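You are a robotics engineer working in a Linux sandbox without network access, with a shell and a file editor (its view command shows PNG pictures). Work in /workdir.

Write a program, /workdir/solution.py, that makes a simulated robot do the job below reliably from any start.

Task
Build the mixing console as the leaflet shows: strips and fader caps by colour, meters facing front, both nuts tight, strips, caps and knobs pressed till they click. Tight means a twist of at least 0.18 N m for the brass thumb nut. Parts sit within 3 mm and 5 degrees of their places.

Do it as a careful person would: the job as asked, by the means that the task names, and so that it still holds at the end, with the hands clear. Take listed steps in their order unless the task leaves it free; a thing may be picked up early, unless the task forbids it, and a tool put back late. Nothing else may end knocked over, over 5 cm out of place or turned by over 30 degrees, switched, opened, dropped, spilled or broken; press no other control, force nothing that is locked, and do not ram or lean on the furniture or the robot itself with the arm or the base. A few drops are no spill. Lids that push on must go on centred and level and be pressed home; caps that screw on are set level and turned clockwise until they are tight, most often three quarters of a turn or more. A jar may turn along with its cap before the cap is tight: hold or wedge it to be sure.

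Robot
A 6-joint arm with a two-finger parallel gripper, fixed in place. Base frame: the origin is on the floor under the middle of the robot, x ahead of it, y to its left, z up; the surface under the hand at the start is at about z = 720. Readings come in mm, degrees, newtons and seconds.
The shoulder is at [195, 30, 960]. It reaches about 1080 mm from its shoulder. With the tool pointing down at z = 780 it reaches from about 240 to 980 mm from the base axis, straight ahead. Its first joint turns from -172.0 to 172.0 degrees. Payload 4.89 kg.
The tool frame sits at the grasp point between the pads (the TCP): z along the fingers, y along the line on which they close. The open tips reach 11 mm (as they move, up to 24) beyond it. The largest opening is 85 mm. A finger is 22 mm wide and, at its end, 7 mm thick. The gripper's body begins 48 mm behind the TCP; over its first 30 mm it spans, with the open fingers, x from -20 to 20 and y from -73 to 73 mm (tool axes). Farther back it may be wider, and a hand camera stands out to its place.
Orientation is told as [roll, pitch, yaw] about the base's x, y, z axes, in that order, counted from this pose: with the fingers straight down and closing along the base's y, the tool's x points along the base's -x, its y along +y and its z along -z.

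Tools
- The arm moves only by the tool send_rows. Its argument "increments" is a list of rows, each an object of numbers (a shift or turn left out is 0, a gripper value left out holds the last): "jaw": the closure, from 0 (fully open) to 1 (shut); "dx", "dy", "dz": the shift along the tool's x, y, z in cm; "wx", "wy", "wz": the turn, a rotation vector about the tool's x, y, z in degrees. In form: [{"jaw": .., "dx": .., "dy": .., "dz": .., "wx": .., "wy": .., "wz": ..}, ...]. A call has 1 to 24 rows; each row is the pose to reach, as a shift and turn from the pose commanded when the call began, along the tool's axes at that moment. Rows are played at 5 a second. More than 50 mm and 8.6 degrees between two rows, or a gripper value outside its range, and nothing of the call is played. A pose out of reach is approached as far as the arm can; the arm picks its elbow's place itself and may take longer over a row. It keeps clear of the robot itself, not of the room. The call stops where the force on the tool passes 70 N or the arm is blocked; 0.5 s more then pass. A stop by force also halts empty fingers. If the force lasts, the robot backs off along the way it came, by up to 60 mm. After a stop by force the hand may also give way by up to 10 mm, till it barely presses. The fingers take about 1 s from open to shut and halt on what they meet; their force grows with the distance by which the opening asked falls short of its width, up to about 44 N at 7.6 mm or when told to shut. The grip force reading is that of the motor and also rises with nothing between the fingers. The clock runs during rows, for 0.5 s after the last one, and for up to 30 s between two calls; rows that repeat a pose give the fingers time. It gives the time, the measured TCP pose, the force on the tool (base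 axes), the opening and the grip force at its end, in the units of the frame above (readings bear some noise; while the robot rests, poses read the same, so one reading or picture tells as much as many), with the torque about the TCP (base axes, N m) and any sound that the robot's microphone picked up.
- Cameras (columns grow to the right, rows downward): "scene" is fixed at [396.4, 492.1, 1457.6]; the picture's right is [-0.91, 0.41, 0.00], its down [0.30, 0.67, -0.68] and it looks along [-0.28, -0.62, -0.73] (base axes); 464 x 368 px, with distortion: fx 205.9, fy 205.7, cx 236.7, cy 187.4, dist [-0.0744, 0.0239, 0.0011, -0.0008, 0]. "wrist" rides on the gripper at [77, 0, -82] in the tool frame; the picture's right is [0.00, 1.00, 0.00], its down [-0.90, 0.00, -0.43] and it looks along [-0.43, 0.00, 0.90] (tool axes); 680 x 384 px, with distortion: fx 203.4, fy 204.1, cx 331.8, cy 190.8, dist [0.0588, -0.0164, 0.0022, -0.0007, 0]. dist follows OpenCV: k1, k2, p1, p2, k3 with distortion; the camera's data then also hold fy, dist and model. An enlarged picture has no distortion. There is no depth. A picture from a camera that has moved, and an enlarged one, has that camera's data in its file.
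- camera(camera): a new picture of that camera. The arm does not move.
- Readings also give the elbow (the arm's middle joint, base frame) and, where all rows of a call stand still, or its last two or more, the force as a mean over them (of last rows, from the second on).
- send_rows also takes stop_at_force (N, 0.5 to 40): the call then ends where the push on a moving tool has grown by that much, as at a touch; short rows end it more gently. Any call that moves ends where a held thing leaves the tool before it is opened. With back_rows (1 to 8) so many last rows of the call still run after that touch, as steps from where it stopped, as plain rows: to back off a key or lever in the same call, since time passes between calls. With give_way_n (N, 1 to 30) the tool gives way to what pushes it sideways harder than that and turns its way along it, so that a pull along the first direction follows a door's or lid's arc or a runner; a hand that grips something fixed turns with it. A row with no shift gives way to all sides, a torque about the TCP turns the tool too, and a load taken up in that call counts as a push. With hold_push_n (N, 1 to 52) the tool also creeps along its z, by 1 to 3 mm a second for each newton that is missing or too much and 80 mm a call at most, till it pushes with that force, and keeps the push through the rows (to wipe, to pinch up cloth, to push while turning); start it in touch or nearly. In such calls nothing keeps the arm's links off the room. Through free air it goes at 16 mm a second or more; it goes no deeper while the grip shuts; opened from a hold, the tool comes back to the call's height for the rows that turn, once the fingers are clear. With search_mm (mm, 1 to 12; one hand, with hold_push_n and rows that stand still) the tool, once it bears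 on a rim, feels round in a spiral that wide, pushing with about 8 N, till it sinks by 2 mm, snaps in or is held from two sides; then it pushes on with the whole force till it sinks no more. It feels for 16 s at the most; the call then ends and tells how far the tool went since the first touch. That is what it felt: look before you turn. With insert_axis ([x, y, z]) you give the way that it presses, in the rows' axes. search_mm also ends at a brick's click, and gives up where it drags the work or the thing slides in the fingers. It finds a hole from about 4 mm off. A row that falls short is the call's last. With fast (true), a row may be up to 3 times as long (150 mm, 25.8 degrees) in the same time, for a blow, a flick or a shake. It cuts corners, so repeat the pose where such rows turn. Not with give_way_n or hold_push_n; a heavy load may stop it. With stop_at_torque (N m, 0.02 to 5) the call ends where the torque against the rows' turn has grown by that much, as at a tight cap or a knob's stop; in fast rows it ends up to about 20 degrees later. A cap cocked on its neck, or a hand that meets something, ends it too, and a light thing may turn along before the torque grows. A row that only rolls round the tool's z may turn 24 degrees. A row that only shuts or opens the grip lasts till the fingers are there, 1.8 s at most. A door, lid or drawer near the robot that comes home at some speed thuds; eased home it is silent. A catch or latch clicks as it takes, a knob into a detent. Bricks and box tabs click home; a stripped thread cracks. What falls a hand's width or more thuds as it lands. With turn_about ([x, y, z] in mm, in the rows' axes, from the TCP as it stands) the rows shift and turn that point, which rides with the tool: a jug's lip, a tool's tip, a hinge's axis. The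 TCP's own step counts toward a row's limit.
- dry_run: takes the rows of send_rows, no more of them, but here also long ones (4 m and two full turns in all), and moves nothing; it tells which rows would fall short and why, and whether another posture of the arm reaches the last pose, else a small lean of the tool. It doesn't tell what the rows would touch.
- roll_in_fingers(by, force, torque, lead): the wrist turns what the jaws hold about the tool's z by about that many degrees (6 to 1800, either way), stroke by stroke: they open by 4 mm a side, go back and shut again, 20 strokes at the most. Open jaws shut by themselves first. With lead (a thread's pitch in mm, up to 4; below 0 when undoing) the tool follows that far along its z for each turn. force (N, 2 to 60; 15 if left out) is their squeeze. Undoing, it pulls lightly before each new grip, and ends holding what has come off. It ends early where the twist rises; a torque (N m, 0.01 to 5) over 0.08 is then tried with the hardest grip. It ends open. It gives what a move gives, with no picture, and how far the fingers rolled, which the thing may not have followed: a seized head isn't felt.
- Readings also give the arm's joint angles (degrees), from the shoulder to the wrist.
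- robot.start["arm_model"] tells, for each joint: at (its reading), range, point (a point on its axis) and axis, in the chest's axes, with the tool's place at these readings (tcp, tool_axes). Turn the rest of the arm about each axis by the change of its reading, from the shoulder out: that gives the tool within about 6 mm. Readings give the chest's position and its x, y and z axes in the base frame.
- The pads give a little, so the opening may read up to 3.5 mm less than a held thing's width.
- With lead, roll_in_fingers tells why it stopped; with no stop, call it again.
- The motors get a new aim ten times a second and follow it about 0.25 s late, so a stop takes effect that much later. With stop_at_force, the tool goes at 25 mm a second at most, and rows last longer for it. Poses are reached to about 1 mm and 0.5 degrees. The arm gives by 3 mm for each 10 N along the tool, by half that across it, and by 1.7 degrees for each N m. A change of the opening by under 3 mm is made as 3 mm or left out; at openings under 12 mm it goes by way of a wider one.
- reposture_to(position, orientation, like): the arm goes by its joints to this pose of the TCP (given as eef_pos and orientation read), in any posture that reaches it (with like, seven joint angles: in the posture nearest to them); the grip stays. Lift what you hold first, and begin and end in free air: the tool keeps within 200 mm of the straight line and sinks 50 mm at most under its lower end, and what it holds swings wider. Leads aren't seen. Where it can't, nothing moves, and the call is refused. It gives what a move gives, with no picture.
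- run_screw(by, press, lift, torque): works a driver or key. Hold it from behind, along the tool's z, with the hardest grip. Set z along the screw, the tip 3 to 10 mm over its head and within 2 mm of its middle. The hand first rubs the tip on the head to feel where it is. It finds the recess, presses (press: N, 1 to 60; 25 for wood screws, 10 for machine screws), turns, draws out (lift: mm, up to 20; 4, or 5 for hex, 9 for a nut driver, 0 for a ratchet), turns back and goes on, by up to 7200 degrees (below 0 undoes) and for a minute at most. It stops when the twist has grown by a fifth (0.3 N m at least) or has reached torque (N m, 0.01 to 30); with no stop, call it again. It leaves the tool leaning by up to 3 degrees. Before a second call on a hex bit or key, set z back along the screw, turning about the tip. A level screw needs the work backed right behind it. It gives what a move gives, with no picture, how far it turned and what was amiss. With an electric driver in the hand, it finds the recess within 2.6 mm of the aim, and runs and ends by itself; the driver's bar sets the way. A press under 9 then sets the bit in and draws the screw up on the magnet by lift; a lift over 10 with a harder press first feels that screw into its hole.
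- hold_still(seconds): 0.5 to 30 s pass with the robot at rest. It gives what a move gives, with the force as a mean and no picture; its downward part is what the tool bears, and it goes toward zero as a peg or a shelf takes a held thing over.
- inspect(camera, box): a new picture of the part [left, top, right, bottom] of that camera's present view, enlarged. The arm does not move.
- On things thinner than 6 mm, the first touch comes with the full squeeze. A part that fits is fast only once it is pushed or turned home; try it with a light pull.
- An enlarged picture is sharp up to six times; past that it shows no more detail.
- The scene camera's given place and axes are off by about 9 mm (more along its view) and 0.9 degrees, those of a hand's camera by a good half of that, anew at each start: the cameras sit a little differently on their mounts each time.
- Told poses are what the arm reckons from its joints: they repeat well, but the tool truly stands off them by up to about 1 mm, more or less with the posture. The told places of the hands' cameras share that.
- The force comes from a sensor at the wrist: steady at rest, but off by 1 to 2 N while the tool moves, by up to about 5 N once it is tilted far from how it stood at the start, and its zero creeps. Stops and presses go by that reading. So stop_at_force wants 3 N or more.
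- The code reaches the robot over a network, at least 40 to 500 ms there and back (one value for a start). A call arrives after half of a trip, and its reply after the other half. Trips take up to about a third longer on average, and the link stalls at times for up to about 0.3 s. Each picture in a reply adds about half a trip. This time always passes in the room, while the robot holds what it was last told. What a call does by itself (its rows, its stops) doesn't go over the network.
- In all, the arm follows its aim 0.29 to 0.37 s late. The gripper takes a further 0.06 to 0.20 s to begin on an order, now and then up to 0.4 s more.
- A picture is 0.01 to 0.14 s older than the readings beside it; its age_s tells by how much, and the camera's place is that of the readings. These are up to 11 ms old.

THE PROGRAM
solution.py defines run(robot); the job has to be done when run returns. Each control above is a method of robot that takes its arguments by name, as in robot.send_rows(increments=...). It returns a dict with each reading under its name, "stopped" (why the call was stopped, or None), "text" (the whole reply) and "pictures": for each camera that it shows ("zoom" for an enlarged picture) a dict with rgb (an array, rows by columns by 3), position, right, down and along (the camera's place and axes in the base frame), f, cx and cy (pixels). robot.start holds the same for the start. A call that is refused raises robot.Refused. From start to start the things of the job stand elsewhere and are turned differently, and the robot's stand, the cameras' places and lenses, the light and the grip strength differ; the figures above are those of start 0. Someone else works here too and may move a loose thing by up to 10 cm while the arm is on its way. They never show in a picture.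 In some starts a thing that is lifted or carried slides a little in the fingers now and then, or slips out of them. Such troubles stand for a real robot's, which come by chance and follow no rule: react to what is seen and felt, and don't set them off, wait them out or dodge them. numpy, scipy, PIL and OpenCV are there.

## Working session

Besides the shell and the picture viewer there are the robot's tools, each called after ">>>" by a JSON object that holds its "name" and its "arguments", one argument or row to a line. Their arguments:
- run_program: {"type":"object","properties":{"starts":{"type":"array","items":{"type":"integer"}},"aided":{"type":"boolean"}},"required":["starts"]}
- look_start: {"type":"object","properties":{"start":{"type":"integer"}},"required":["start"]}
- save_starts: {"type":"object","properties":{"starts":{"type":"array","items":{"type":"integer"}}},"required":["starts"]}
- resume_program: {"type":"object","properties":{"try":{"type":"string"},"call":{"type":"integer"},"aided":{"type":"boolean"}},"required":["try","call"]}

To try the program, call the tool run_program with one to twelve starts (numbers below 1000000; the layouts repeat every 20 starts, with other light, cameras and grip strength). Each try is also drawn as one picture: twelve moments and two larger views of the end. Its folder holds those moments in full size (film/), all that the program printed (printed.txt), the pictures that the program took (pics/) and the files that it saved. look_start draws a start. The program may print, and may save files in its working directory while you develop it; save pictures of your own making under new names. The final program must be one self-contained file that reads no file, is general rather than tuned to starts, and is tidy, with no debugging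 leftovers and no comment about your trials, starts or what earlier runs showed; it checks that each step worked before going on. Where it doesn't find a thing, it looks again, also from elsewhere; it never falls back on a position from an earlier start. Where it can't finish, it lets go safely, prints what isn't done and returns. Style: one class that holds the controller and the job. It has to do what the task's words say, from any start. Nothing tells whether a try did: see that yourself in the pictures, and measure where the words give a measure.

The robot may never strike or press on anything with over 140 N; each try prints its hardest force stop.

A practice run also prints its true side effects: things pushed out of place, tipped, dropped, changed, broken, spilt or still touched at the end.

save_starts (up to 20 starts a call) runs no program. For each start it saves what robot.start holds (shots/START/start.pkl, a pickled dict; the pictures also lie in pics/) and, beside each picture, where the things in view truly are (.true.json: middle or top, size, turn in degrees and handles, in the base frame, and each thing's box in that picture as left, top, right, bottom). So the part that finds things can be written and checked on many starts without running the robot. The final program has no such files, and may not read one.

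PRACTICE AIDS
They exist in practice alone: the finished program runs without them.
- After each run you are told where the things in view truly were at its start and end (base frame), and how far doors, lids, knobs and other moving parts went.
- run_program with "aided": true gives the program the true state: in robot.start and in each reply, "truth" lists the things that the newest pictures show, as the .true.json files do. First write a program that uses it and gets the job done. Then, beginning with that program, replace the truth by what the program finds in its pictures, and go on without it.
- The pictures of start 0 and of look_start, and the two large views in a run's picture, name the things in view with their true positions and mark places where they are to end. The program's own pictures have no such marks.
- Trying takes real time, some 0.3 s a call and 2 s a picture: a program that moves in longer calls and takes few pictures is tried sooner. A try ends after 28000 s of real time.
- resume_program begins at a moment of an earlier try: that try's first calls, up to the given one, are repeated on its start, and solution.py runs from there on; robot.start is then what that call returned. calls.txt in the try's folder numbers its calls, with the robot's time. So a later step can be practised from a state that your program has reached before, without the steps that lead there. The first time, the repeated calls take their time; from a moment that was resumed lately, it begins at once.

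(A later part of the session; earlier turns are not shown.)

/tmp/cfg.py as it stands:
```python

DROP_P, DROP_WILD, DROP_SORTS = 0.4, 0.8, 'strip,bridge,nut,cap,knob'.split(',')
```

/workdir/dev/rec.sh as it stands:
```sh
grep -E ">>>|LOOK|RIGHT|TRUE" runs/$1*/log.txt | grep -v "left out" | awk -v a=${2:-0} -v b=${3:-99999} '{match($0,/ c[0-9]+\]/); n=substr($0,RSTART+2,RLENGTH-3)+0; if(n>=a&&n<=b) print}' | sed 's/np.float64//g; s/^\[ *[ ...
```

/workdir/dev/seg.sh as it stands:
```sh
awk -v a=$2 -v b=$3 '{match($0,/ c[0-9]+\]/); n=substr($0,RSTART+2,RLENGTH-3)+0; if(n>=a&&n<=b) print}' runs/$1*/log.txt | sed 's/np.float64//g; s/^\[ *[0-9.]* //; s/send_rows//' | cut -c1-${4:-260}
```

```bash
cd /workdir; bash dev/rec.sh 021_start49 810 1316 2000 | grep -E "LOOK|knob" | sed -E 's/LOOK knob of the red strip//; s/, \[[^]]*\], [0-9]+\)/)/2' | cut -c1-120 | head -60; bash dev/seg.sh 021_start49 808 813 200 | grep -v TRUE
```

```text
c810] TRUE gain knob [597.0, -334.0, 756.0] yaw -136.0 tilt 90 [746.0, 766.0]
c824]  [ 589. -341.  760.] 70 [(0.42, (0.0), [553.64, -281.57, 817.5, -107.98, 12.23, 5.17], 109), (0.34, (-0.03))]
c834]  [ 589. -371.  760.] 70 [(0.43, (0.03), [594.68, -335.04, 761.27, -158.74, -20.65, -117.82], 160), (0.37, (-0.04))
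c844]  [ 589. -271.  794.] 70 [(0.43, (0.04), [521.45, -233.45, 789.11, 84.38, 20.6, -9.0], 87), (0.41, (0.02))]
c854]  [ 689. -371.  760.] 70 [(0.45, (-0.0), [625.84, -310.86, 803.98, -109.8, 35.57, -161.99], 115), (0.37, (-0.02))]
c864]  [ 489. -371.  760.] 70 [(0.37, (0.0), [529.75, -295.51, 803.6, 110.01, 20.2, -8.81], 112), (0.32, (-0.02))]
c874]  [ 689. -271.  760.] 70 [(0.37, (-0.01), [636.02, -233.6, 837.91, 14.2, -79.81, 1.27], 81), (0.37, (-0.01))]
c884]  [ 489. -271.  794.] 70 [(0.43, (0.05), [548.0, -233.49, 789.37, 83.68, -19.82, 8.42], 86), (0.42, (0.04))]
c896]  [ 547. -241.  790.] 15 [(0.45, (0.03), [530.02, -221.09, 828.94, -88.22, 22.32, -172.37], 91), (0.3, (0.0))]
c906]  [ 589. -471.  760.] 70 [(0.28, (-0.09), [581.83, -509.68, 770.38, -32.99, -79.89, 12.4], 86), (0.26, (-0.11))]
c916]  [ 689. -471.  760.] 70 [(0.01, (-0.15), [756.71, -442.3, 727.08, -14.14, -102.56, 4.22], 104), (0.04, (-0.17))]
c926]  [ 489. -471.  760.] 70 [(0.23, (-0.16), [558.08, -505.11, 767.66, -23.82, 158.1, -20.53], 160), (0.23, (-0.16))]
c936]  [ 590. -171.  794.] 70 [(0.45, (0.02), [527.39, -96.0, 788.91, 89.68, 14.18, 1.35], 91), (0.34, (-0.02))]
c946]  [ 690. -171.  760.] 70 [(0.64, (0.05), [629.19, -115.01, 850.64, -3.75, 115.63, 88.6], 116), (0.43, (0.03))]
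c956]  [ 490. -171.  794.] 70 [(0.45, (0.08), [532.9, -94.57, 788.03, 94.47, -5.73, 6.17], 95), (0.4, (0.02))]
c968]  [ 533. -102.  787.] 15 [(0.39, (0.01), [523.65, -108.8, 786.46, -80.72, 4.35, 2.81], 81), (0.38, (0.0))]
c980]  [ 389. -371.  732.] 70 [(0.01, (-0.19), [444.78, -453.47, 727.93, 4.37, 67.75, -5.68], 68), (0.02, (-0.19))]
c992]  [ 389. -271.  732.] 70 [(0.0, (0.0), [430.17, -298.04, 682.57, -37.82, -76.19, -14.17], 85), (0.26, (-0.09))]
c1001]  [ 589. -571.  760.] 70 [(0.18, (-0.04), [623.35, -630.06, 809.46, -11.17, 111.0, -7.42], 112), (0.34, (-0.06))]
c1013]  [ 389. -471.  732.] 70 [(0.22, (-0.06), [448.03, -553.72, 771.67, 14.42, 125.81, -173.27], 127), (0.07, (-0.26))
c1023]  [ 689. -571.  760.] 70 [(0.15, (-0.07), [741.03, -551.15, 742.02, -2.03, 69.28, -1.93], 69), (0.0, (-0.09))]
c1033]  [ 489. -571.  760.] 70 [(0.1, (-0.1), [533.01, -638.69, 851.25, -2.8, 108.18, 7.03], 108), (0.1, (-0.1))]
c1044]  [ 390. -171.  732.] 70 [(0.0, (-0.07), [321.42, -85.61, 749.31, 23.97, 132.91, 14.13], 135), (0.0, (-0.19))]
c1054]  [590. -71. 794.] 70 [(0.36, (-0.03), [537.75, -81.13, 816.28, 4.5, 81.31, -174.07], 81), (0.36, (-0.04))]
c1064]  [690. -71. 760.] 70 [(0.4, (0.0), [625.25, -109.1, 841.23, -151.47, 57.85, -35.93], 162), (0.3, (-0.02))]
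c1074]  [490. -71. 794.] 70 [(0.41, (0.04), [552.94, -149.7, 806.14, -107.76, 10.44, 3.04], 108), (0.37, (-0.02))]
c1086]  [ 289. -371.  732.] 70 [(0.2, (-0.1), [216.38, -304.51, 736.34, -64.27, 107.34, -31.04], 125), (0.13, (-0.14))]
c1098]  [ 389. -571.  732.] 70 [(0.0, (0.0), [323.96, -595.65, 679.37, -3.94, 39.99, -30.73], 40), (0.11, (-0.18))]
c1109]  [ 289. -271.  732.] 70 [(0.0, (0.0), [217.22, -260.59, 672.34, -38.58, -2.42, 106.82], 39), (0.0, (0.0))]
c1121]  [ 289. -471.  732.] 70 [(0.14, (-0.14), [232.59, -402.43, 730.11, 21.36, -83.79, -13.92], 86), (0.12, (-0.16))]
c1131]  [390. -71. 732.] 70 [(0.0, (-0.17), [464.38, -28.46, 729.24, 10.96, -100.82, -3.75], 101), (0.01, (-0.19))]
c1141]  [ 290. -171.  732.] 70 [(0.25, (-0.06), [234.64, -104.26, 729.64, 7.09, -79.06, -5.1], 79), (0.19, (-0.07))]
c1151]  [590.  29. 760.] 70 [(0.35, (-0.03), [572.2, -34.12, 800.31, 85.43, 16.29, -9.13], 87), (0.33, (-0.06))]
c1163]  [ 289. -571.  732.] 70 [(0.26, (-0.13), [224.41, -516.38, 730.98, 27.9, -75.65, -19.1], 81), (0.22, (-0.17))]
c1174]  [690.  29. 760.] 70 [(0.39, (-0.08), [621.13, -47.42, 807.62, -109.92, -37.67, -12.75], 116), (0.22, (-0.11))]
c1184]  [490.  29. 760.] 70 [(0.3, (-0.02), [558.85, -42.34, 805.7, 131.58, 12.29, 174.64], 132), (0.33, (-0.09))]
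c1190]  [290. -71. 732.] 70 [(0.49, (0.03), [220.04, -70.79, 748.64, 86.59, 26.86, -12.79], 91), (0.49, (0.03))]
c1201]  [390.  29. 732.] 70 [(0.06, (-0.1), [449.3, 103.66, 725.02, 15.76, 78.5, 11.08], 80), (0.0, (-0.16))]
c1211]  [590. 129. 760.] 70 [(0.0, (-0.3), [660.26, 173.85, 757.92, -101.42, -27.18, 0.0], 105), (0.0, (-0.31))]
c1217]  [290.  29. 732.] 70 [(0.26, (-0.0), [224.38, -8.35, 741.91, -73.67, -43.05, -7.13], 85), (0.27, (-0.01))]
c1229]  [690. 129. 760.] 70 [(0.0, (0.0), [758.39, 106.33, 692.97, 34.59, -76.89, -28.93], 84), (0.12, (-0.12))]
c1239]  [490. 129. 760.] 70 [(0.04, (-0.12), [478.23, 142.41, 726.07, -12.63, -100.46, 3.0], 101), (0.03, (-0.13))]
c1250]  [390. 129. 732.] 70 [(0.01, (-0.14), [455.87, 64.19, 724.72, 14.72, 76.51, -87.22], 78), (0.01, (-0.16))]
c1260]  [290. 129. 732.] 70 [(0.22, (-0.07), [225.28, 61.65, 736.39, -26.88, -87.35, -30.54], 91), (0.28, (-0.07))]
c1270]  [591. 229. 760.] 70 [(0.2, (-0.04), [574.97, 294.16, 817.85, 3.43, 73.57, -3.09], 74), (0.21, (-0.04))]
c1281]  [691. 229. 760.] 70 [(0.3, (-0.01), [661.3, 284.99, 842.39, 13.06, 77.26, 12.59], 78), (0.25, (-0.04))]
c1293]  [491. 229. 760.] 70 [(0.31, (0.0), [553.0, 287.92, 848.44, 3.51, 114.01, 6.53], 114), (0.19, (-0.06))]
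c1306]  [391. 229. 732.] 70 [(0.04, (-0.18), [451.08, 152.88, 724.59, -16.12, 79.02, -7.91], 81), (0.0, (-0.22))]
c1316]  [291. 229. 732.] 70 [(0.0, (0.0), [209.78, 297.9, 688.21, 93.99, -5.09, 73.83], 94), (0.12, (-0.11))]
c1316] >>> knob of the red strip: it is not to be seen
c808]     {'stop_at_force': 8} [572.1, -357.9, 782.1] [0.2, -48.0, 44.5] F [-1.3, -0.6, -0.2] g 15.7 
c808]       landed True [-0.44  0.   -0.03] [ 0.07 -0.    0.24]
c809]     {'stop_at_force': 4} [572.4, -358.3, 772.8] [0.2, -48.0, 44.5] F [-1.3, -1.4, 0.7] g 15.7 
c809]       landed True [-0.14 -0.4  -0.33] [ 0.07 -0.    0.24]
c810]      [572.4, -358.3, 772.9] [0.2, -48.0, 45.0] F [-1.1, -0.8, 0.0] g 22.3 
c811]      [540.6, -388.8, 813.1] [0.0, -48.1, 45.0] F [-0.7, -1.4, -0.9] g 22.3 
c812]      [540.7, -388.8, 858.0] [0.0, -48.0, 45.0] F [-0.9, -1.3, -0.2] g 22.3 
c813]      [637.8, -343.8, 960.5] [-0.2, 9.1, 0.2] F [0.2, 0.1, -0.2] g 85.3 
```

View /workdir/runs/021_start49/film.png

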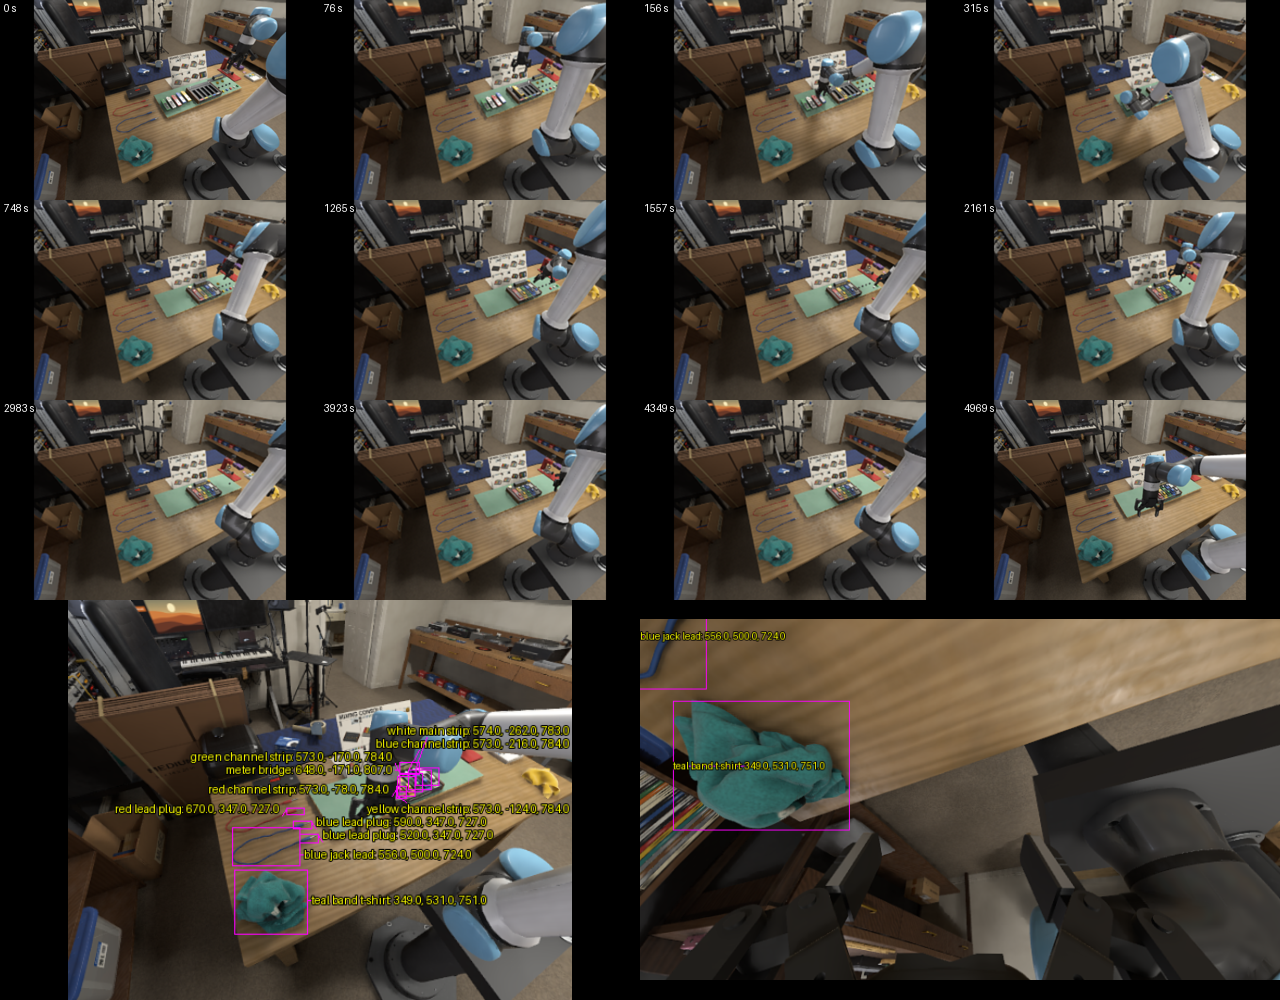

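```bash
cd /workdir; ls; ls dev; wc -l dev/p1_geo.py dev/p2_job.py; cat dev/mk.sh; cat dev/mkdrop.sh
```

```text
__pycache__
dev
pics
runs
shots
solution.py
start0
E0.npy
adj.py
aid.py
ba.py
base.py
c0.npy
data.py
e1.py
e10.py
e2.py
e3.py
e4.py
e5.py
e6.py
e7.py
e8.py
e9.py
ed.py
f1.py
fall.sh
m1.py
m2.py
m3.py
mk.sh
mkdrop.sh
mont.py
off.py
p1_geo.py
p1_v1.py
p1_v2.py
p2_job.py
p2_v1.py
p2_v2.py
p3_dbg.py
r1.py
rall.sh
rec.sh
seg.sh
show.py
t1.py
t2.py
t3.py
t4.py
t5.py
t6.py
x_data.py
x_data2.py
x_drop.py
x_probe.py
  718 dev/p1_geo.py
  856 dev/p2_job.py
 1574 total
#!/bin/bash
cd /workdir; if [ "$1" = final ]; then cat dev/p1_geo.py dev/p2_job.py > solution.py; else cat dev/p1_geo.py dev/p2_job.py dev/p3_dbg.py "$@" > solution.py; fi
python3 -m py_compile solution.py && wc -l solution.py
cd /workdir; echo "
DROP_P, DROP_WILD, DROP_SORTS = $1, $2, '$3'.split(',')" > /tmp/cfg.py; dev/mk.sh /tmp/cfg.py dev/x_drop.py
```

```bash
cd /workdir; cat dev/p1_geo.py
```

```text
"""Builds the mixing console: strips, meter bridge, nuts, fader caps and knobs, in the leaflet's order.

Every thing is found by matching a model of its edges to pictures of the hand camera. A part is looked at just
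before it is gripped, again in the fingers together with its place, and once more when it has been let go.
Lengths are in mm, angles in degrees. A thing's axes are x to its back, y to its left and z up, from its foot.
"""
from functools import lru_cache
from itertools import islice, product
from types import SimpleNamespace as Record

import cv2
import numpy as np
from scipy import fft
from scipy.ndimage import maximum_filter1d
from scipy.optimize import least_squares
from scipy.spatial.distance import cdist
from scipy.spatial.transform import Rotation

X, Y, Z = np.eye(3)
DOWN = np.diag([-1.0, 1.0, -1.0, 1.0])      # the tool's axes with the fingers straight down
TABLE = 720.0
BOARD = 28.0                                # thickness of the board that the kit lies on
SLANT = 56.0                                # how far the hand may lean near the table
HUES = {'red': 2, 'yellow': 46, 'green': 130, 'blue': 218}
COLOURS = (*HUES, 'white')

# Places on the console frame.
DECK = 34.0
LABEL_X = -81.6
BAYS = [(-15.0, 92.0 - 46.0 * i, 14.4) for i in range(5)]
BRIDGE_SEAT = (66.6, 0.0, 38.2)
STUDS = [(69.6, 108.0, 43.4), (69.6, -108.0, 43.4)]
THREAD = 7.0                                # length of the thread that a nut runs down, at 1 mm a turn
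# Places on a strip.
BLADE = (-30.0, 0.0, 32.6)
SHAFT = (40.0, 0.0, 32.6)


# ---------------------------------------------------------------- poses

def shift(x=0.0, y=0.0, z=0.0):
    pose = np.eye(4)
    pose[:3, 3] = x, y, z
    return pose


def turn(x=0.0, y=0.0, z=0.0):
    pose = np.eye(4)
    pose[:3, :3] = Rotation.from_rotvec([x, y, z], degrees=True).as_matrix()
    return pose


def step(six):
    """The pose made of a shift and a rotation vector."""
    return shift(*six[:3]) @ turn(*six[3:])


def six_of(pose):
    return np.r_[pose[:3, 3], Rotation.from_matrix(pose[:3, :3]).as_rotvec(degrees=True)]


def inv(pose):
    return np.linalg.inv(pose)


def put(pose, points):
    return np.asarray(points, float) @ pose[:3, :3].T + pose[:3, 3]


def unit(vectors):
    return vectors / np.maximum(np.linalg.norm(vectors, axis=-1, keepdims=True), 1e-9)


def wrap(angle):
    return (angle + 180.0) % 360.0 - 180.0


def heading(pose):
    """The direction of the x axis seen from above."""
    return float(np.degrees(np.arctan2(-pose[0, 1] + pose[1, 0], pose[1, 1] + pose[0, 0])))


def angle_of(cosine):
    return np.degrees(np.arccos(np.clip(cosine, -1, 1)))


def lean(pose):
    """The angle between the z axis and straight up."""
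    return float(angle_of(pose[2, 2]))


def apart(one, other):
    """The distance and the angle between two poses."""
    six = six_of(inv(one) @ other)
    return np.linalg.norm(six[:3]), np.linalg.norm(six[3:])


def at_height(pose, z):
    return shift(z=z - pose[2, 3]) @ pose


def lattice(*ticks):
    return np.stack(np.meshgrid(*ticks, indexing='ij'), -1).reshape(-1, len(ticks))


def turns_of(order, *ticks):
    """The rotation matrices for a lattice of Euler angles."""
    return Rotation.from_euler(order, lattice(*ticks), degrees=True).as_matrix()


# ---------------------------------------------------------------- models
# A model has convex solids, a skin of points on them, edge samples and colour samples. An edge sample is a point,
# its direction, the normals of its two faces, the way to its brighter side (if sure), whether it shows only as an
# outline, and a weight. A colour sample is a point and its face's normal.

def rectangle(x, y, long, wide):
    return np.array([x, y]) + np.array([[1, -1], [1, 1], [-1, 1], [-1, -1]]) * [long / 2, wide / 2]


def circle(x, y, diameter, sides=24):
    angles = np.arange(sides) * 2 * np.pi / sides
    return np.array([x, y]) + np.c_[np.cos(angles), np.sin(angles)] * diameter / 2 * (1 + 3.3 / sides ** 2)


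def edge(a, b, face, other, pitch, weight, bright=(0, 0, 0), outline=False, trim=0.0):
    length = np.linalg.norm(b - a)
    count = max(1, round((length - 2 * trim) / pitch))
    along = (b - a) / length
    places = trim + (np.arange(count) + 0.5) / count * (length - 2 * trim)
    return [np.r_[a + s * along, along, face, other, bright, outline, weight] for s in places]


def sides_of(outline, z):
    corners = np.c_[outline, np.full(len(outline), float(z))]
    for a, b in zip(corners, np.roll(corners, -1, 0)):
        yield a, b, unit(np.cross(b - a, Z))


def model(edges=(), solids=(), paint=(), skin=()):
    return Record(edges=np.reshape(edges, (-1, 17)), solids=list(solids), paint=np.reshape(paint, (-1, 6)),
                  skin=np.reshape(skin, (-1, 3)))


def outside(planes, points):
    """How far points are outside of a convex solid."""
    return (points @ planes[:, :3].T + planes[:, 3]).max(-1)


def prism(outline, low, high, pitch=3.0, weight=0.0, bevel=0.0, painted=False):
    """An upright solid; its edges count only if it has a weight."""
    sides = list(sides_of(outline, low))
    rise, inset, edges, paint = (high - low) * Z, 0.3 * bevel, [], []
    for i, (a, b, out) in enumerate(sides):
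        before = sides[i - 1][2]
        for lift, face in ((0, -Z), (rise, Z)):
            move = lift - inset * (out + face)
            edges += edge(a + move, b + move, out, face, pitch, weight, trim=bevel)
        foot = a - inset * (out + before)
        edges += edge(foot, foot + rise, out, before, pitch, weight, outline=len(sides) > 4, trim=bevel)
        paint += [np.r_[a + s * (b - a) + rise / 2, out] for s in (0.25, 0.5, 0.75)]
    planes = np.array([np.r_[out, -out @ a] for a, _, out in sides] + [np.r_[Z, -high], np.r_[-Z, low]])
    corners = np.array([a + lift for a, _, _ in sides for lift in (0, rise)])
    grid = lattice(*(np.linspace(a, b, int((b - a) / pitch) + 2) for a, b in zip(corners.min(0), corners.max(0))))
    rims = np.array([row[:3] for row in edges])
    skin = np.vstack([corners, grid[np.abs(outside(planes, grid)) < 0.1], rims[:len(rims) * (len(sides) > 4)]])
    solid = Record(planes=planes + [0, 0, 0, inset + 0.45], corners=corners)
    return model(edges if weight else (), [solid], paint if painted else (), skin)


def decal(outline, z, pitch=3.0, weight=1.0, bright=0, trim=0.0):
    """A mark on a level face: bright is 1 if it is lighter than its ground, -1 if darker and 0 if unsure."""
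    return model([row for a, b, out in sides_of(outline, z) if np.linalg.norm(b - a) > 2 * trim
                  for row in edge(a, b, Z, Z, pitch, weight, -bright * out, trim=trim)])


def spots(xs, ys, z, face=Z):
    return model(paint=[np.r_[x, y, z, face] for x in xs for y in ys])


def solids_at(pose, shape):
    back = inv(pose)
    return [Record(planes=solid.planes @ back, corners=put(pose, solid.corners)) for solid in shape.solids]


def placed(pose, shape):
    edges, paint = shape.edges.copy(), shape.paint.copy()
    for rows, end in ((edges, 15), (paint, 6)):
        rows[:, :3] = put(pose, rows[:, :3])
        for k in range(3, end, 3):
            rows[:, k:k + 3] = rows[:, k:k + 3] @ pose[:3, :3].T
    return model(edges, solids_at(pose, shape), paint, put(pose, shape.skin))


def joined(*shapes):
    return model(np.vstack([s.edges for s in shapes]), [solid for s in shapes for solid in s.solids],
                 np.vstack([s.paint for s in shapes]), np.vstack([s.skin for s in shapes]))


def corners_of(shape, pose=np.eye(4)):
    return put(pose, np.vstack([solid.corners for solid in shape.solids]))


def middle_of(shape):
    """The middle of a model, and how far the model reaches from it."""
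    corners = corners_of(shape)
    middle = (corners.min(0) + corners.max(0)) / 2
    return middle, np.linalg.norm(corners - middle, axis=1).max()


def frame_model():
    parts = [prism(rectangle(-80.3, 0, 19.4, 244), 0, DECK), prism(rectangle(65.3, 0, 49.4, 244), 0, DECK),
             prism(rectangle(75.8, 0, 28.4, 244), DECK, 38, 8, 0.15), prism(rectangle(0, 0, 180, 244), 0, 14)]
    for side in (1, -1):
        parts += [prism(rectangle(0, 128 * side, 184.2, 12.4), 0, 40.2, 8, 0.2, bevel=3),
                  prism(rectangle(-15, 114.3 * side, 111.3, 15.4), 0, DECK)]
    for x, y, _ in BAYS:
        parts += [decal(rectangle(LABEL_X, y, 12.4, 30.4), DECK + 0.4, 2.5, 1.0, bright=1, trim=2.5),
                  decal(rectangle(-5, y, 50.2, 8.2), 14.7, 5, 0.7, bright=1, trim=1),
                  decal(rectangle(x, y, 111.3, 29.1), DECK, 8, 0.4, trim=3)]
    return joined(*parts, *(prism(rectangle(x, y - 23, 111.3, 16.9), 0, DECK) for x, y, _ in BAYS[:4]),
                  *(prism(circle(x, y, 5.6, 8), 38, 59) for x, y, _ in STUDS))


def strip_model(shaft):
    parts = [prism(rectangle(0, 0, 115.8, 32), 20.5, 31, 5, 0.5, bevel=0.8, painted=True),
             prism(rectangle(0, 0, 109, 27.2), 0, 21, 8, 0.1), prism(rectangle(65, 0, 14, 19.8), 20.5, 24, 4, 0.4),
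             prism(rectangle(BLADE[0], 0, 2.5, 5.8), 31, 42), decal(rectangle(-20, 0, 66, 26), 31.2, 4, 1.0, trim=3),
             spots((15, 31, 54), (-12, 12), 31), spots((-55.5,), (-8, 0, 8), 31), spots((54,), (-4, 4), 31),
             spots((-40, -20, 0), (-14.3, 14.3), 31)]
    parts += [decal(rectangle(7 - 9 * k, y, 1.25, 5.45), 31.2, 2.5, 0.7, bright=1) for k in range(7) for y in (-8, 8)]
    return joined(*parts, *[prism(circle(SHAFT[0], 0, 6, 8), 31, 44)] * shaft)


def dial_model():
    """The two meter dials on the housing's front."""
    flat = joined(*(joined(decal(rectangle(23.5, y, 24.6, 57), 0, 5, 0.6, bright=1, trim=3),
                           spots((14, 33), (y - 24, y + 24), 0)) for y in (-30.8, 30.8)))
    return placed(shift(-14.2) @ turn(y=-90), flat)


def bridge_model():
    holes = [decal(circle(3, y, 8, 12), 5.2, 3, 1.0) for _, y, _ in STUDS]
    return joined(prism(rectangle(0, 0, 38, 242.3), 0, 5.2, 6, 1.0), *holes, dial_model(),
                  prism(rectangle(1, 0, 30, 132), 5, 41.3, 6, 0.6, bevel=1.5))


def nut_model():
    return joined(prism(circle(0, 0, 28.2), 5, 14, 3, 0.6, painted=True), prism(circle(0, 0, 15), 0, 5, 3, 0.1),
                  decal(circle(0, 0, 6.3, 16), 14, 3, 1.0), spots((-7, 7), (-7, 7), 14),
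                  spots((-8, 8), (-8, 8), 5, -Z))


def cap_model():
    return joined(prism(rectangle(0, 0, 22.3, 14.3), 0, 13, 2, 0.6, bevel=1.2, painted=True),
                  decal(rectangle(0, 0, 1.6, 13.4), 13.3, 1.5, 1.0, trim=1), spots((-8, -4, 4, 8), (-4, 0, 4), 13))


def knob_model():
    return joined(prism(circle(0, 0, 16.3), 0, 13, 3, 0.4, painted=True), prism(circle(0, 0, 14), 13, 14.8),
                  decal(circle(0, 0, 13.6), 14.9, 3, 1.0, bright=1))


def tip_depth(gap):
    """How far the fingertips reach beyond the TCP."""
    return 24.0 - 57.0 * (1 - np.sqrt(1 - ((gap / 2 - 5) / 57) ** 2))


@lru_cache
def hand_model(gap):
    """Pads, their backs, the links above them, the gripper's body and the camera, in the tool's axes."""
    tip, parts = tip_depth(gap), []
    for side in (1, -1):
        parts += [prism(rectangle(0, side * (gap / 2 + 3.5), 22, 7), tip - 38, tip, 3.7),
                  prism(rectangle(0, side * (gap / 2 + 11), 18, 8), tip - 38, tip - 6, 4.6),
                  prism(rectangle(0, side * (gap / 2 + 15), 28, 24), -48, tip - 32, 7.1)]
    flank = np.array([(48, 42 + 0.37 * gap), (70, 62 + 0.13 * gap), (95, 62 + 0.1 * gap), (140, 40)])
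    body = placed(turn(y=90), prism(np.vstack([flank * [1, -1], flank[::-1]]), -20, 20, 10))
    camera = model(skin=prism(rectangle(62, 0, 54, 70), -125, -79, 12).skin)
    return joined(*parts, body, camera, prism(circle(0, 0, 84, 12), -200, -95, 20))


def surroundings_model():
    """Board and table about the frame, and what the arm keeps out of: the leaflet behind and the things beside it."""
    return joined(prism(rectangle(30, 0, 270, 850), -BOARD, 0, 200),
                  prism(rectangle(0, 0, 760, 1400), -BOARD - 20, -BOARD, 200),
                  prism(rectangle(330, 0, 200, 1400), -BOARD, 40, 200),
                  *(prism(rectangle(180 + 20 * k, 0, 20, 430), -BOARD, 25 * k, 200) for k in range(11)),
                  *(prism(rectangle(200, side * 585, 460, 230), -BOARD, 190, 200) for side in (1, -1)))


# ---------------------------------------------------------------- clearance

def terrain(solids, margin):
    """A map of the solids' heights, two cells to the mm, with each solid taken to be wider by the margin."""
    corners = np.vstack([solid.corners[:, :2] for solid in solids])
    origin = corners.min(0) - 2 * margin - 2
    heights = np.full(np.int32(2 * (corners.max(0) + 2 * margin + 2 - origin))[::-1], TABLE, np.float32)
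    for solid in sorted(solids, key=lambda solid: solid.corners[:, 2].max()):
        outline = cv2.convexHull(np.int32(32 * (solid.corners[:, :2] - origin)))
        top = float(solid.corners[:, 2].max())
        cv2.fillConvexPoly(heights, outline, top, shift=4)
        cv2.polylines(heights, [outline], True, top, round(4 * margin), shift=4)
    return Record(heights=heights, origin=origin, margin=margin)


def heights_at(ground, points):
    cells = np.int32(np.clip(2 * (points[:, :2] - ground.origin) + 0.5, 0, np.array(ground.heights.shape[::-1]) - 1))
    return ground.heights[cells[:, 1], cells[:, 0]]


def headroom(ground, points):
    """The least height of the points over a terrain."""
    return float((points[:, 2] - heights_at(ground, points)).min())


def room_for(points, grounds):
    """The widest margin that the points keep from the terrain."""
    return max((ground.margin for ground in grounds if headroom(ground, points) > ground.margin / 2), default=0.0)


def sunk(points, solids):
    """How deep the deepest of the points lies in one of the solids."""
    return max((-outside(solid.planes, points).min() for solid in solids), default=-np.inf)


def core_of(shape):
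    """Points inside a model."""
    return np.vstack([(1 - s) * solid.corners.mean(0) + s * solid.corners for solid in shape.solids
                      for s in (0, 0.4, 0.8)])


# ---------------------------------------------------------------- pictures

def camera_pose(picture):
    u, _, v = np.linalg.svd(np.array([picture['right'], picture['down'], picture['along']], float).T)
    pose = shift(*picture['position'])
    pose[:3, :3] = u @ v
    return pose


def view_of(picture, mount_error, screens=()):
    """A picture with its camera; screens are the solids of the hand as it stood then."""
    rgb = np.asarray(picture['rgb'], np.float32)
    told = camera_pose(picture)
    return Record(rgb=rgb, tone=np.sqrt(rgb + 8), told=told, pose=told @ mount_error, blurred={}, screens=screens,
                  f=np.array([picture['f'], picture.get('fy', picture['f'])]), dist=picture.get('dist'),
                  centre=np.array([picture['cx'], picture['cy']]), size=np.array(rgb.shape[1::-1]))


def project(view, points, pose=None):
    """The pixels of points, and the size of a pixel there."""
< truncated lines 352-452 >
...ose, edges[:, :3] + 0.2 * edges[:, 12:15]))[0] - pixels) * across).sum(1)
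    span = max(reach / np.median(grain), 2.0)
    image, blur = blurred(view, span / 7)
    offsets = np.linspace(-span, span, 21)
    line = pixels[:, None] + offsets[:, None] * across[:, None]
    change = sum(sample(image, line + side * along[:, None] + blur * across[:, None])
                 - sample(image, line + side * along[:, None] - blur * across[:, None])
                 for side in (-1.2 * blur, 0, 1.2 * blur)) / 3
    strength = np.linalg.norm(change, axis=2)
    wrong_way = np.sign(bright)[:, None] * (change.max(2) + change.min(2)) < 0
    peaks = np.zeros(strength.shape, bool)
    peaks[:, 1:-1] = (strength[:, 1:-1] >= strength[:, :-2]) & (strength[:, 1:-1] > strength[:, 2:])
    worth = np.where(peaks & ~wrong_way, strength / (strength + 1.5), 0) * np.exp(-(offsets / span) ** 2)
    best, rows = np.clip(worth.argmax(1), 1, 19), np.arange(len(edges))
    before, here, after = (strength[rows, best + k] for k in (-1, 0, 1))
    fine = np.clip((after - before) / np.maximum(4 * here - 2 * before - 2 * after, 1e-6), -0.5, 0.5)
    offset = offsets[best] + fine * span / 10
    sure = np.where(worth[rows, best] > 0, np.clip((here - 0.25) / 0.6, 0, 1), 0)
    return Record(view=view, points=edges[:, :3], across=across, grain=grain, sure=sure, weight=edges[:, 16],
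                  target=pixels + offset[:, None] * across, miss=offset * grain)


def misses(found, pose, camera=None):
    pixels = project(found.view, put(pose, found.points), camera)[0]
    return ((pixels - found.target) * found.across).sum(1) * found.grain


def agreement(found):
    """The share of a model's edges that the picture bears out."""
    slack = np.maximum(0.4, 0.7 * found.grain)
    return float((found.weight * found.sure * np.exp(-(found.miss / slack) ** 4)).sum() / found.weight.sum())


def softened(errors, founds, scale):
    """Residuals in which far misses count little, and all samples of a view as some twenty free ones."""
    weight = np.concatenate([f.weight * f.sure for f in founds])
    weight = weight * 20 * len(founds) / max(weight.sum(), 1e-6)
    return np.sign(errors) * np.sqrt(weight * np.log1p((errors / scale) ** 2)) * scale / 0.15


def fit(views, shape, pose, freedom, screens=(), reaches=(2.5, 1.5, 1.0, 0.7), pivot=None):
    """Draws a model onto the edges of the views. freedom tells how far it may shift and turn about the pivot."""
    pivot = shift(*pose[:3, 3]) if pivot is None else pivot
    freedom, local = np.array(freedom, float), inv(pivot) @ pose
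    free = np.flatnonzero(freedom)

    def pose_at(values):
        six = np.zeros(6)
        six[free] = values * freedom[free]
        return pivot @ step(six) @ local

    def residuals(values):
        trial = pose_at(values)
        return np.r_[softened(np.concatenate([misses(found, trial) for found in founds]), founds, reach / 4), values]

    best = np.zeros(len(free))
    for reach in (*reaches, None):
        pose = pose_at(best)
        seen = [(view, showing(view, shape, pose, screens)) for view in views]
        founds = [match(view, edges, pose, reach or 0.8) for view, edges in seen if len(edges) >= 8]
        if not founds:
            return pose, 0.0
        if reach is None:
            return pose, float(np.mean([agreement(found) for found in founds]))
        best = least_squares(residuals, best, max_nfev=6).x


def edge_field(view, centre, half, height, grain):
    """The picture's edges on a level plane, as complex numbers that hold twice their direction."""
    ticks = np.arange(-half, half, grain)
    points = np.stack(np.broadcast_arrays(centre[0] + ticks[:, None], centre[1] + ticks[None], height), -1)
    pixels, fineness = project(view, points)
    flat = sample(blurred(view, 0.5 * grain / np.median(fineness))[0], pixels)
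    field = ((cv2.Sobel(flat, cv2.CV_32F, 0, 1) + 1j * cv2.Sobel(flat, cv2.CV_32F, 1, 0)) ** 2).sum(2) / 64
    size = np.sqrt(np.abs(field))
    field *= in_picture(view, pixels) / (size + 1e-3) / (size + 0.3)
    return cv2.GaussianBlur(field.real, (0, 0), 0.8) + 1j * cv2.GaussianBlur(field.imag, (0, 0), 0.8)


def likely_poses(view, shape, floor, centre, half, period, count):
    """Level poses on a floor where the picture holds the outlines that the model shows from above."""
    edges = shape.edges[facing(3000 * Z, shape)]
    edges = edges[np.abs(edges[:, 5]) < 0.3]
    radius = np.linalg.norm(edges[:, :2], axis=1).max()
    grain = max(1.0, radius / 60)
    level = np.round(edges[:, 2] / 7)
    layers = [edges[level == k] for k in np.unique(level) if edges[level == k, 16].sum() > 0.15 * edges[:, 16].sum()]
    size = fft.next_fast_len(int(2 * (half + radius) / grain))
    half = (size - 0.5) * grain / 2
    spectra = [fft.fft2(edge_field(view, centre, half, floor + layer[:, 2].mean(), grain).astype(np.complex64))
               for layer in layers]
    best, best_yaw = np.full((size, size), -1.0), np.zeros((size, size))
    for yaw in np.arange(0, max(period, 1), np.degrees(2.2 * grain / radius)):
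        spin, total = np.exp(1j * np.radians(yaw)), 0
        for layer, spectrum in zip(layers, spectra):
            places = (layer[:, 0] + 1j * layer[:, 1]) * spin / grain
            stencil = np.zeros((size, size), np.complex64)
            np.add.at(stencil, (np.round(places.real).astype(int), np.round(places.imag).astype(int)),
                      -layer[:, 16] * ((layer[:, 3] + 1j * layer[:, 4]) * spin) ** 2)
            total = total + spectrum * np.conj(fft.fft2(stencil))
        score = fft.ifft2(total).real / sum(layer[:, 16].sum() for layer in layers)
        best_yaw[score > best] = yaw
        best = np.maximum(best, score)
    poses = []
    while len(poses) < count and best.max() > 0.22:
        i, j = np.unravel_index(best.argmax(), best.shape)
        poses.append(shift(centre[0] - half + i * grain, centre[1] - half + j * grain, floor) @ turn(z=best_yaw[i, j]))
        cv2.circle(best, (int(j), int(i)), int(7 / grain), -1, -1)
    return poses


def directions(spacing):
    """Unit vectors about that many degrees apart, all round."""
    rings = np.radians(np.linspace(0, 180, round(180 / spacing) + 1))
    return np.array([(np.sin(ring) * np.cos(angle), np.sin(ring) * np.sin(angle), np.cos(ring)) for ring in rings
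                     for angle in np.linspace(0, 2 * np.pi, int(360 / spacing * np.sin(ring)) + 1, endpoint=False)])


def scored_poses(views, shape, turns, places, screens):
    """Tries turns of a model at places of its middle. Gives score, turn and place of the best three for each turn."""
    middle, radius = middle_of(shape)
    grain, centre = max(1.25, radius / 30), (places.min(0) + places.max(0)) / 2

    def cells_of(points, eye):
        rays = points - eye
        return (eye[:2] - centre[:2] + rays[..., :2] * (centre[2] - eye[2]) / rays[..., 2:]) / grain

    def layer_of(view):
        eye = view.pose[:3, 3]
        cells = cells_of(places, eye)
        size = 2 * fft.next_fast_len(int(np.abs(cells).max() + radius / grain))
        field = edge_field(view, centre - grain / 4, (size - 0.5) * grain / 2, centre[2], grain)
        free = in_picture(view, project(view, places)[0]) & ~hidden(eye, places + radius / 4 * Z, screens)
        return Record(eye=eye, spectrum=fft.fft2(field.astype(np.complex64)), free=free,
                      cells=np.int32(cells + size / 2 + 0.5) @ [size, 1])

    def scores(batch, layer):
        weight = shape.aspects[((layer.eye - centre) @ batch @ shape.sights.T).argmax(1)]
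        which, rows = np.nonzero(weight)
        points, along = (np.einsum('nij,nj->ni', batch[which], vectors[rows])
                         for vectors in (shape.edges[:, :3] - middle, shape.edges[:, 3:6]))
        spot = cells_of(centre + points, layer.eye)
        across = unit(cells_of(centre + points + along, layer.eye) - spot) @ [1j, -1]
        stencils = np.zeros((len(batch), *layer.spectrum.shape), np.complex64)
        cells = np.round(spot).astype(int).T % len(layer.spectrum)
        np.add.at(stencils, (which, *cells), np.complex64(weight[which, rows] * across ** 2))
        maps = fft.ifft2(layer.spectrum * np.conj(fft.fft2(stencils))).real
        return maps.reshape(len(batch), -1)[:, layer.cells] * layer.free

    layers, found = [layer_of(view) for view in views], []
    shares = np.float32(np.maximum(sum(layer.free for layer in layers), 2) ** -0.7)
    for batch in np.array_split(turns, len(turns) // 16 + 1):
        total = shares * sum(scores(batch, layer) for layer in layers)
        for _ in range(3):
            best = places[total.argmax(1)]
            found += zip(total.max(1), batch, best)
            total[cdist(best, places) < radius / 2] = 0
    return found


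def tumbled_poses(views, shape, turns, places, screens):
    """Yields unlike poses of a model that are clear of the screens, the best borne out first."""
    middle, radius = middle_of(shape)
    slabs = (places[:, 2] - places[:, 2].min()) * radius // 2000
    found = [item for slab in np.unique(slabs)
             for item in scored_poses(views, shape, turns, places[slabs == slab], screens)]
    core, given = core_of(shape), []
    for _, rotation, place in sorted(found, key=lambda item: -item[0])[:1000]:
        pose = shift(*place - rotation @ middle)
        pose[:3, :3] = rotation
        if all(np.linalg.norm(place - at) > radius / 5 or (rotation * turned).sum() < 2.8 for at, turned in given):
            given.append((place, rotation))
            if sunk(put(pose, core), screens) < max(3, radius / 15):
                yield pose


def all_round(shape):
    """A model for any side: all its edges count, and it knows which of them show from where."""
    shape = joined(shape)
    shape.edges[:, 16] = np.maximum(shape.edges[:, 16], 0.5)
    shape.sights = directions(12)
    shape.aspects = np.zeros((len(shape.sights), len(shape.edges)), np.float32)
    for row, sight in zip(shape.aspects, shape.sights):
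        shown = facing(middle_of(shape)[0] + 300 * sight, shape)
        row[shown] = shape.edges[shown, 16] / np.sqrt(shape.edges[shown, 16].sum())
    return shape


def resting_places(shape, point, half, solids):
    """The points within half of a point at which a model's middle may be, if it lies on or leans on the solids."""
    radius, thick = middle_of(shape)[1], np.ptp(corners_of(shape), axis=0).min() / 2
    pitch = max(2, radius / 22)
    places = lattice(*(np.arange(at - half, at + half, pitch) for at in point[:2]),
                     np.arange(TABLE, TABLE + BOARD + 110, 1.5 * pitch))
    low, high = (places[:, 2] - heights_at(terrain(solids, margin), places) - thick for margin in (0.5, 0.7 * radius))
    return places[(low > -3) & (high < 8 + 0.1 * radius)]


def lying(views, part, point, half, solids, white):
    """How a part may lie within half of a point, in whatever way: finds with their worth, the best first."""
    shape = all_round(part.shape)
    middle, radius = middle_of(shape)
    solids = [solid for solid in solids if np.all(np.abs(solid.corners.mean(0) - point)[:2]
                                                  < np.ptp(solid.corners, axis=0)[:2] / 2 + half + radius + 50)]
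    places = resting_places(shape, point, half, solids)
    axis = np.eye(3)[np.ptp(corners_of(shape), axis=0).argmax()]
    changes = [turn(*180 * way) for way in np.eye(3)] + [turn(*angle * axis) for angle in (90, -90, 15, -15)]
    changes += [shift(*share * radius * axis) for share in (-0.3, -0.2, -0.1, 0.1, 0.2, 0.3) if radius > 30]

    def judged(guess):
        pose, quality = fit(views, shape, guess, (6, 6, 6, 12, 12, 12), solids, pivot=shift(*put(guess, middle)),
                            reaches=np.geomspace(max(3, radius / 10), 0.8, 5 + (radius > 30)))
        founds = [match(view, edges, pose, 0.8) for view in views if len(edges := showing(view, shape, pose, solids))]
        worth = sum((agreement(found) - 0.4) * found.weight.sum() for found in founds) / shape.edges[:, 16].sum()
        colour = colour_of(np.vstack([paint_of(view, shape, pose, solids) for view in views]), white)
        worth -= (sunk(put(pose, core_of(shape)), solids) > 2.5) + 2 * (part.colour not in (None, colour))
        return Record(pose=pose, quality=quality, worth=worth)

    def best_of(guesses):
        return max(map(judged, guesses), key=lambda found: found.worth, default=Record(worth=-np.inf))

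    def bettered(found):
        other = best_of(found.pose @ shift(*middle) @ change @ shift(*-middle) for change in changes)
        return bettered(other) if other.worth > found.worth + 0.02 else found

    finds, tried = [], []
    for pose in tumbled_poses(views, shape, part.kind.turns, places, solids):
        spot = put(pose, middle)
        if all(np.linalg.norm(spot - other) > 8 + radius / 3 for other in tried):
            tried.append(spot)
            near = places[np.linalg.norm(places - spot, axis=1) < 8 + radius / 2.5]
            finds.append(best_of([pose, *islice(tumbled_poses(views, shape, part.kind.turns, near, solids), 10)]))
            if finds[-1].worth > 0.5 or len(finds) == (8 if radius > 30 else 20):
                break
    finds.sort(key=lambda found: -found.worth)
    return sorted(map(bettered, finds[:2]), key=lambda found: -found.worth)


def pointer_of(view, pose):
    """The heading of the dark line on a knob's top."""
    angles = np.radians(np.arange(0, 360, 3))
    rays = np.c_[np.cos(angles), np.sin(angles), 0 * angles]
    points = pose[:3, 3] + 14.9 * Z + np.linspace(2.0, 5.2, 6)[:, None, None] * rays
    shade = sample(view.tone, project(view, points)[0]).sum((0, 2))
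    contrast = np.roll(shade, 12) + np.roll(shade, -12) - np.roll(shade, 1) - np.roll(shade, -1)
    rough = shift(*pose[:3, 3]) @ turn(z=np.degrees(angles[contrast.argmax()]))
    line = decal(rectangle(3.2, 0, 6.4, 1.3), 14.9, 0.5, bright=-1, trim=0.8)
    return heading(fit([view], line, rough, (0, 0.5, 0, 0, 0, 10), reaches=(1.0, 0.7))[0])


def calibrate(views, shape, poses):
    """The camera's error on its mount and the pose of a level model, from its poses in views from several sides."""
    values, spread = np.zeros(10), np.array([6, 6, 6, 0.7, 0.7, 0.7, 50, 50, 50, 20])
    anchors = [match(view, showing(view, shape, pose), pose, 0.8) for view, pose in zip(views, poses)]
    start = shift(*poses[0][:3, 3]) @ turn(z=heading(poses[0]))

    def errors_at(values):
        pose = start @ shift(*values[6:9]) @ turn(z=values[9])
        return pose, [misses(found, pose, found.view.told @ step(values[:6])) for found in anchors]

    def residuals(values):
        return np.r_[softened(np.concatenate(errors_at(values)[1]), anchors, scale), values / spread]

    for scale in (5.0, 1.0, 0.3):
        values = least_squares(residuals, values).x
    pose, errors = errors_at(values)
    return step(values[:6]), pose, max(np.median(np.abs(error)) for error in errors)
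```

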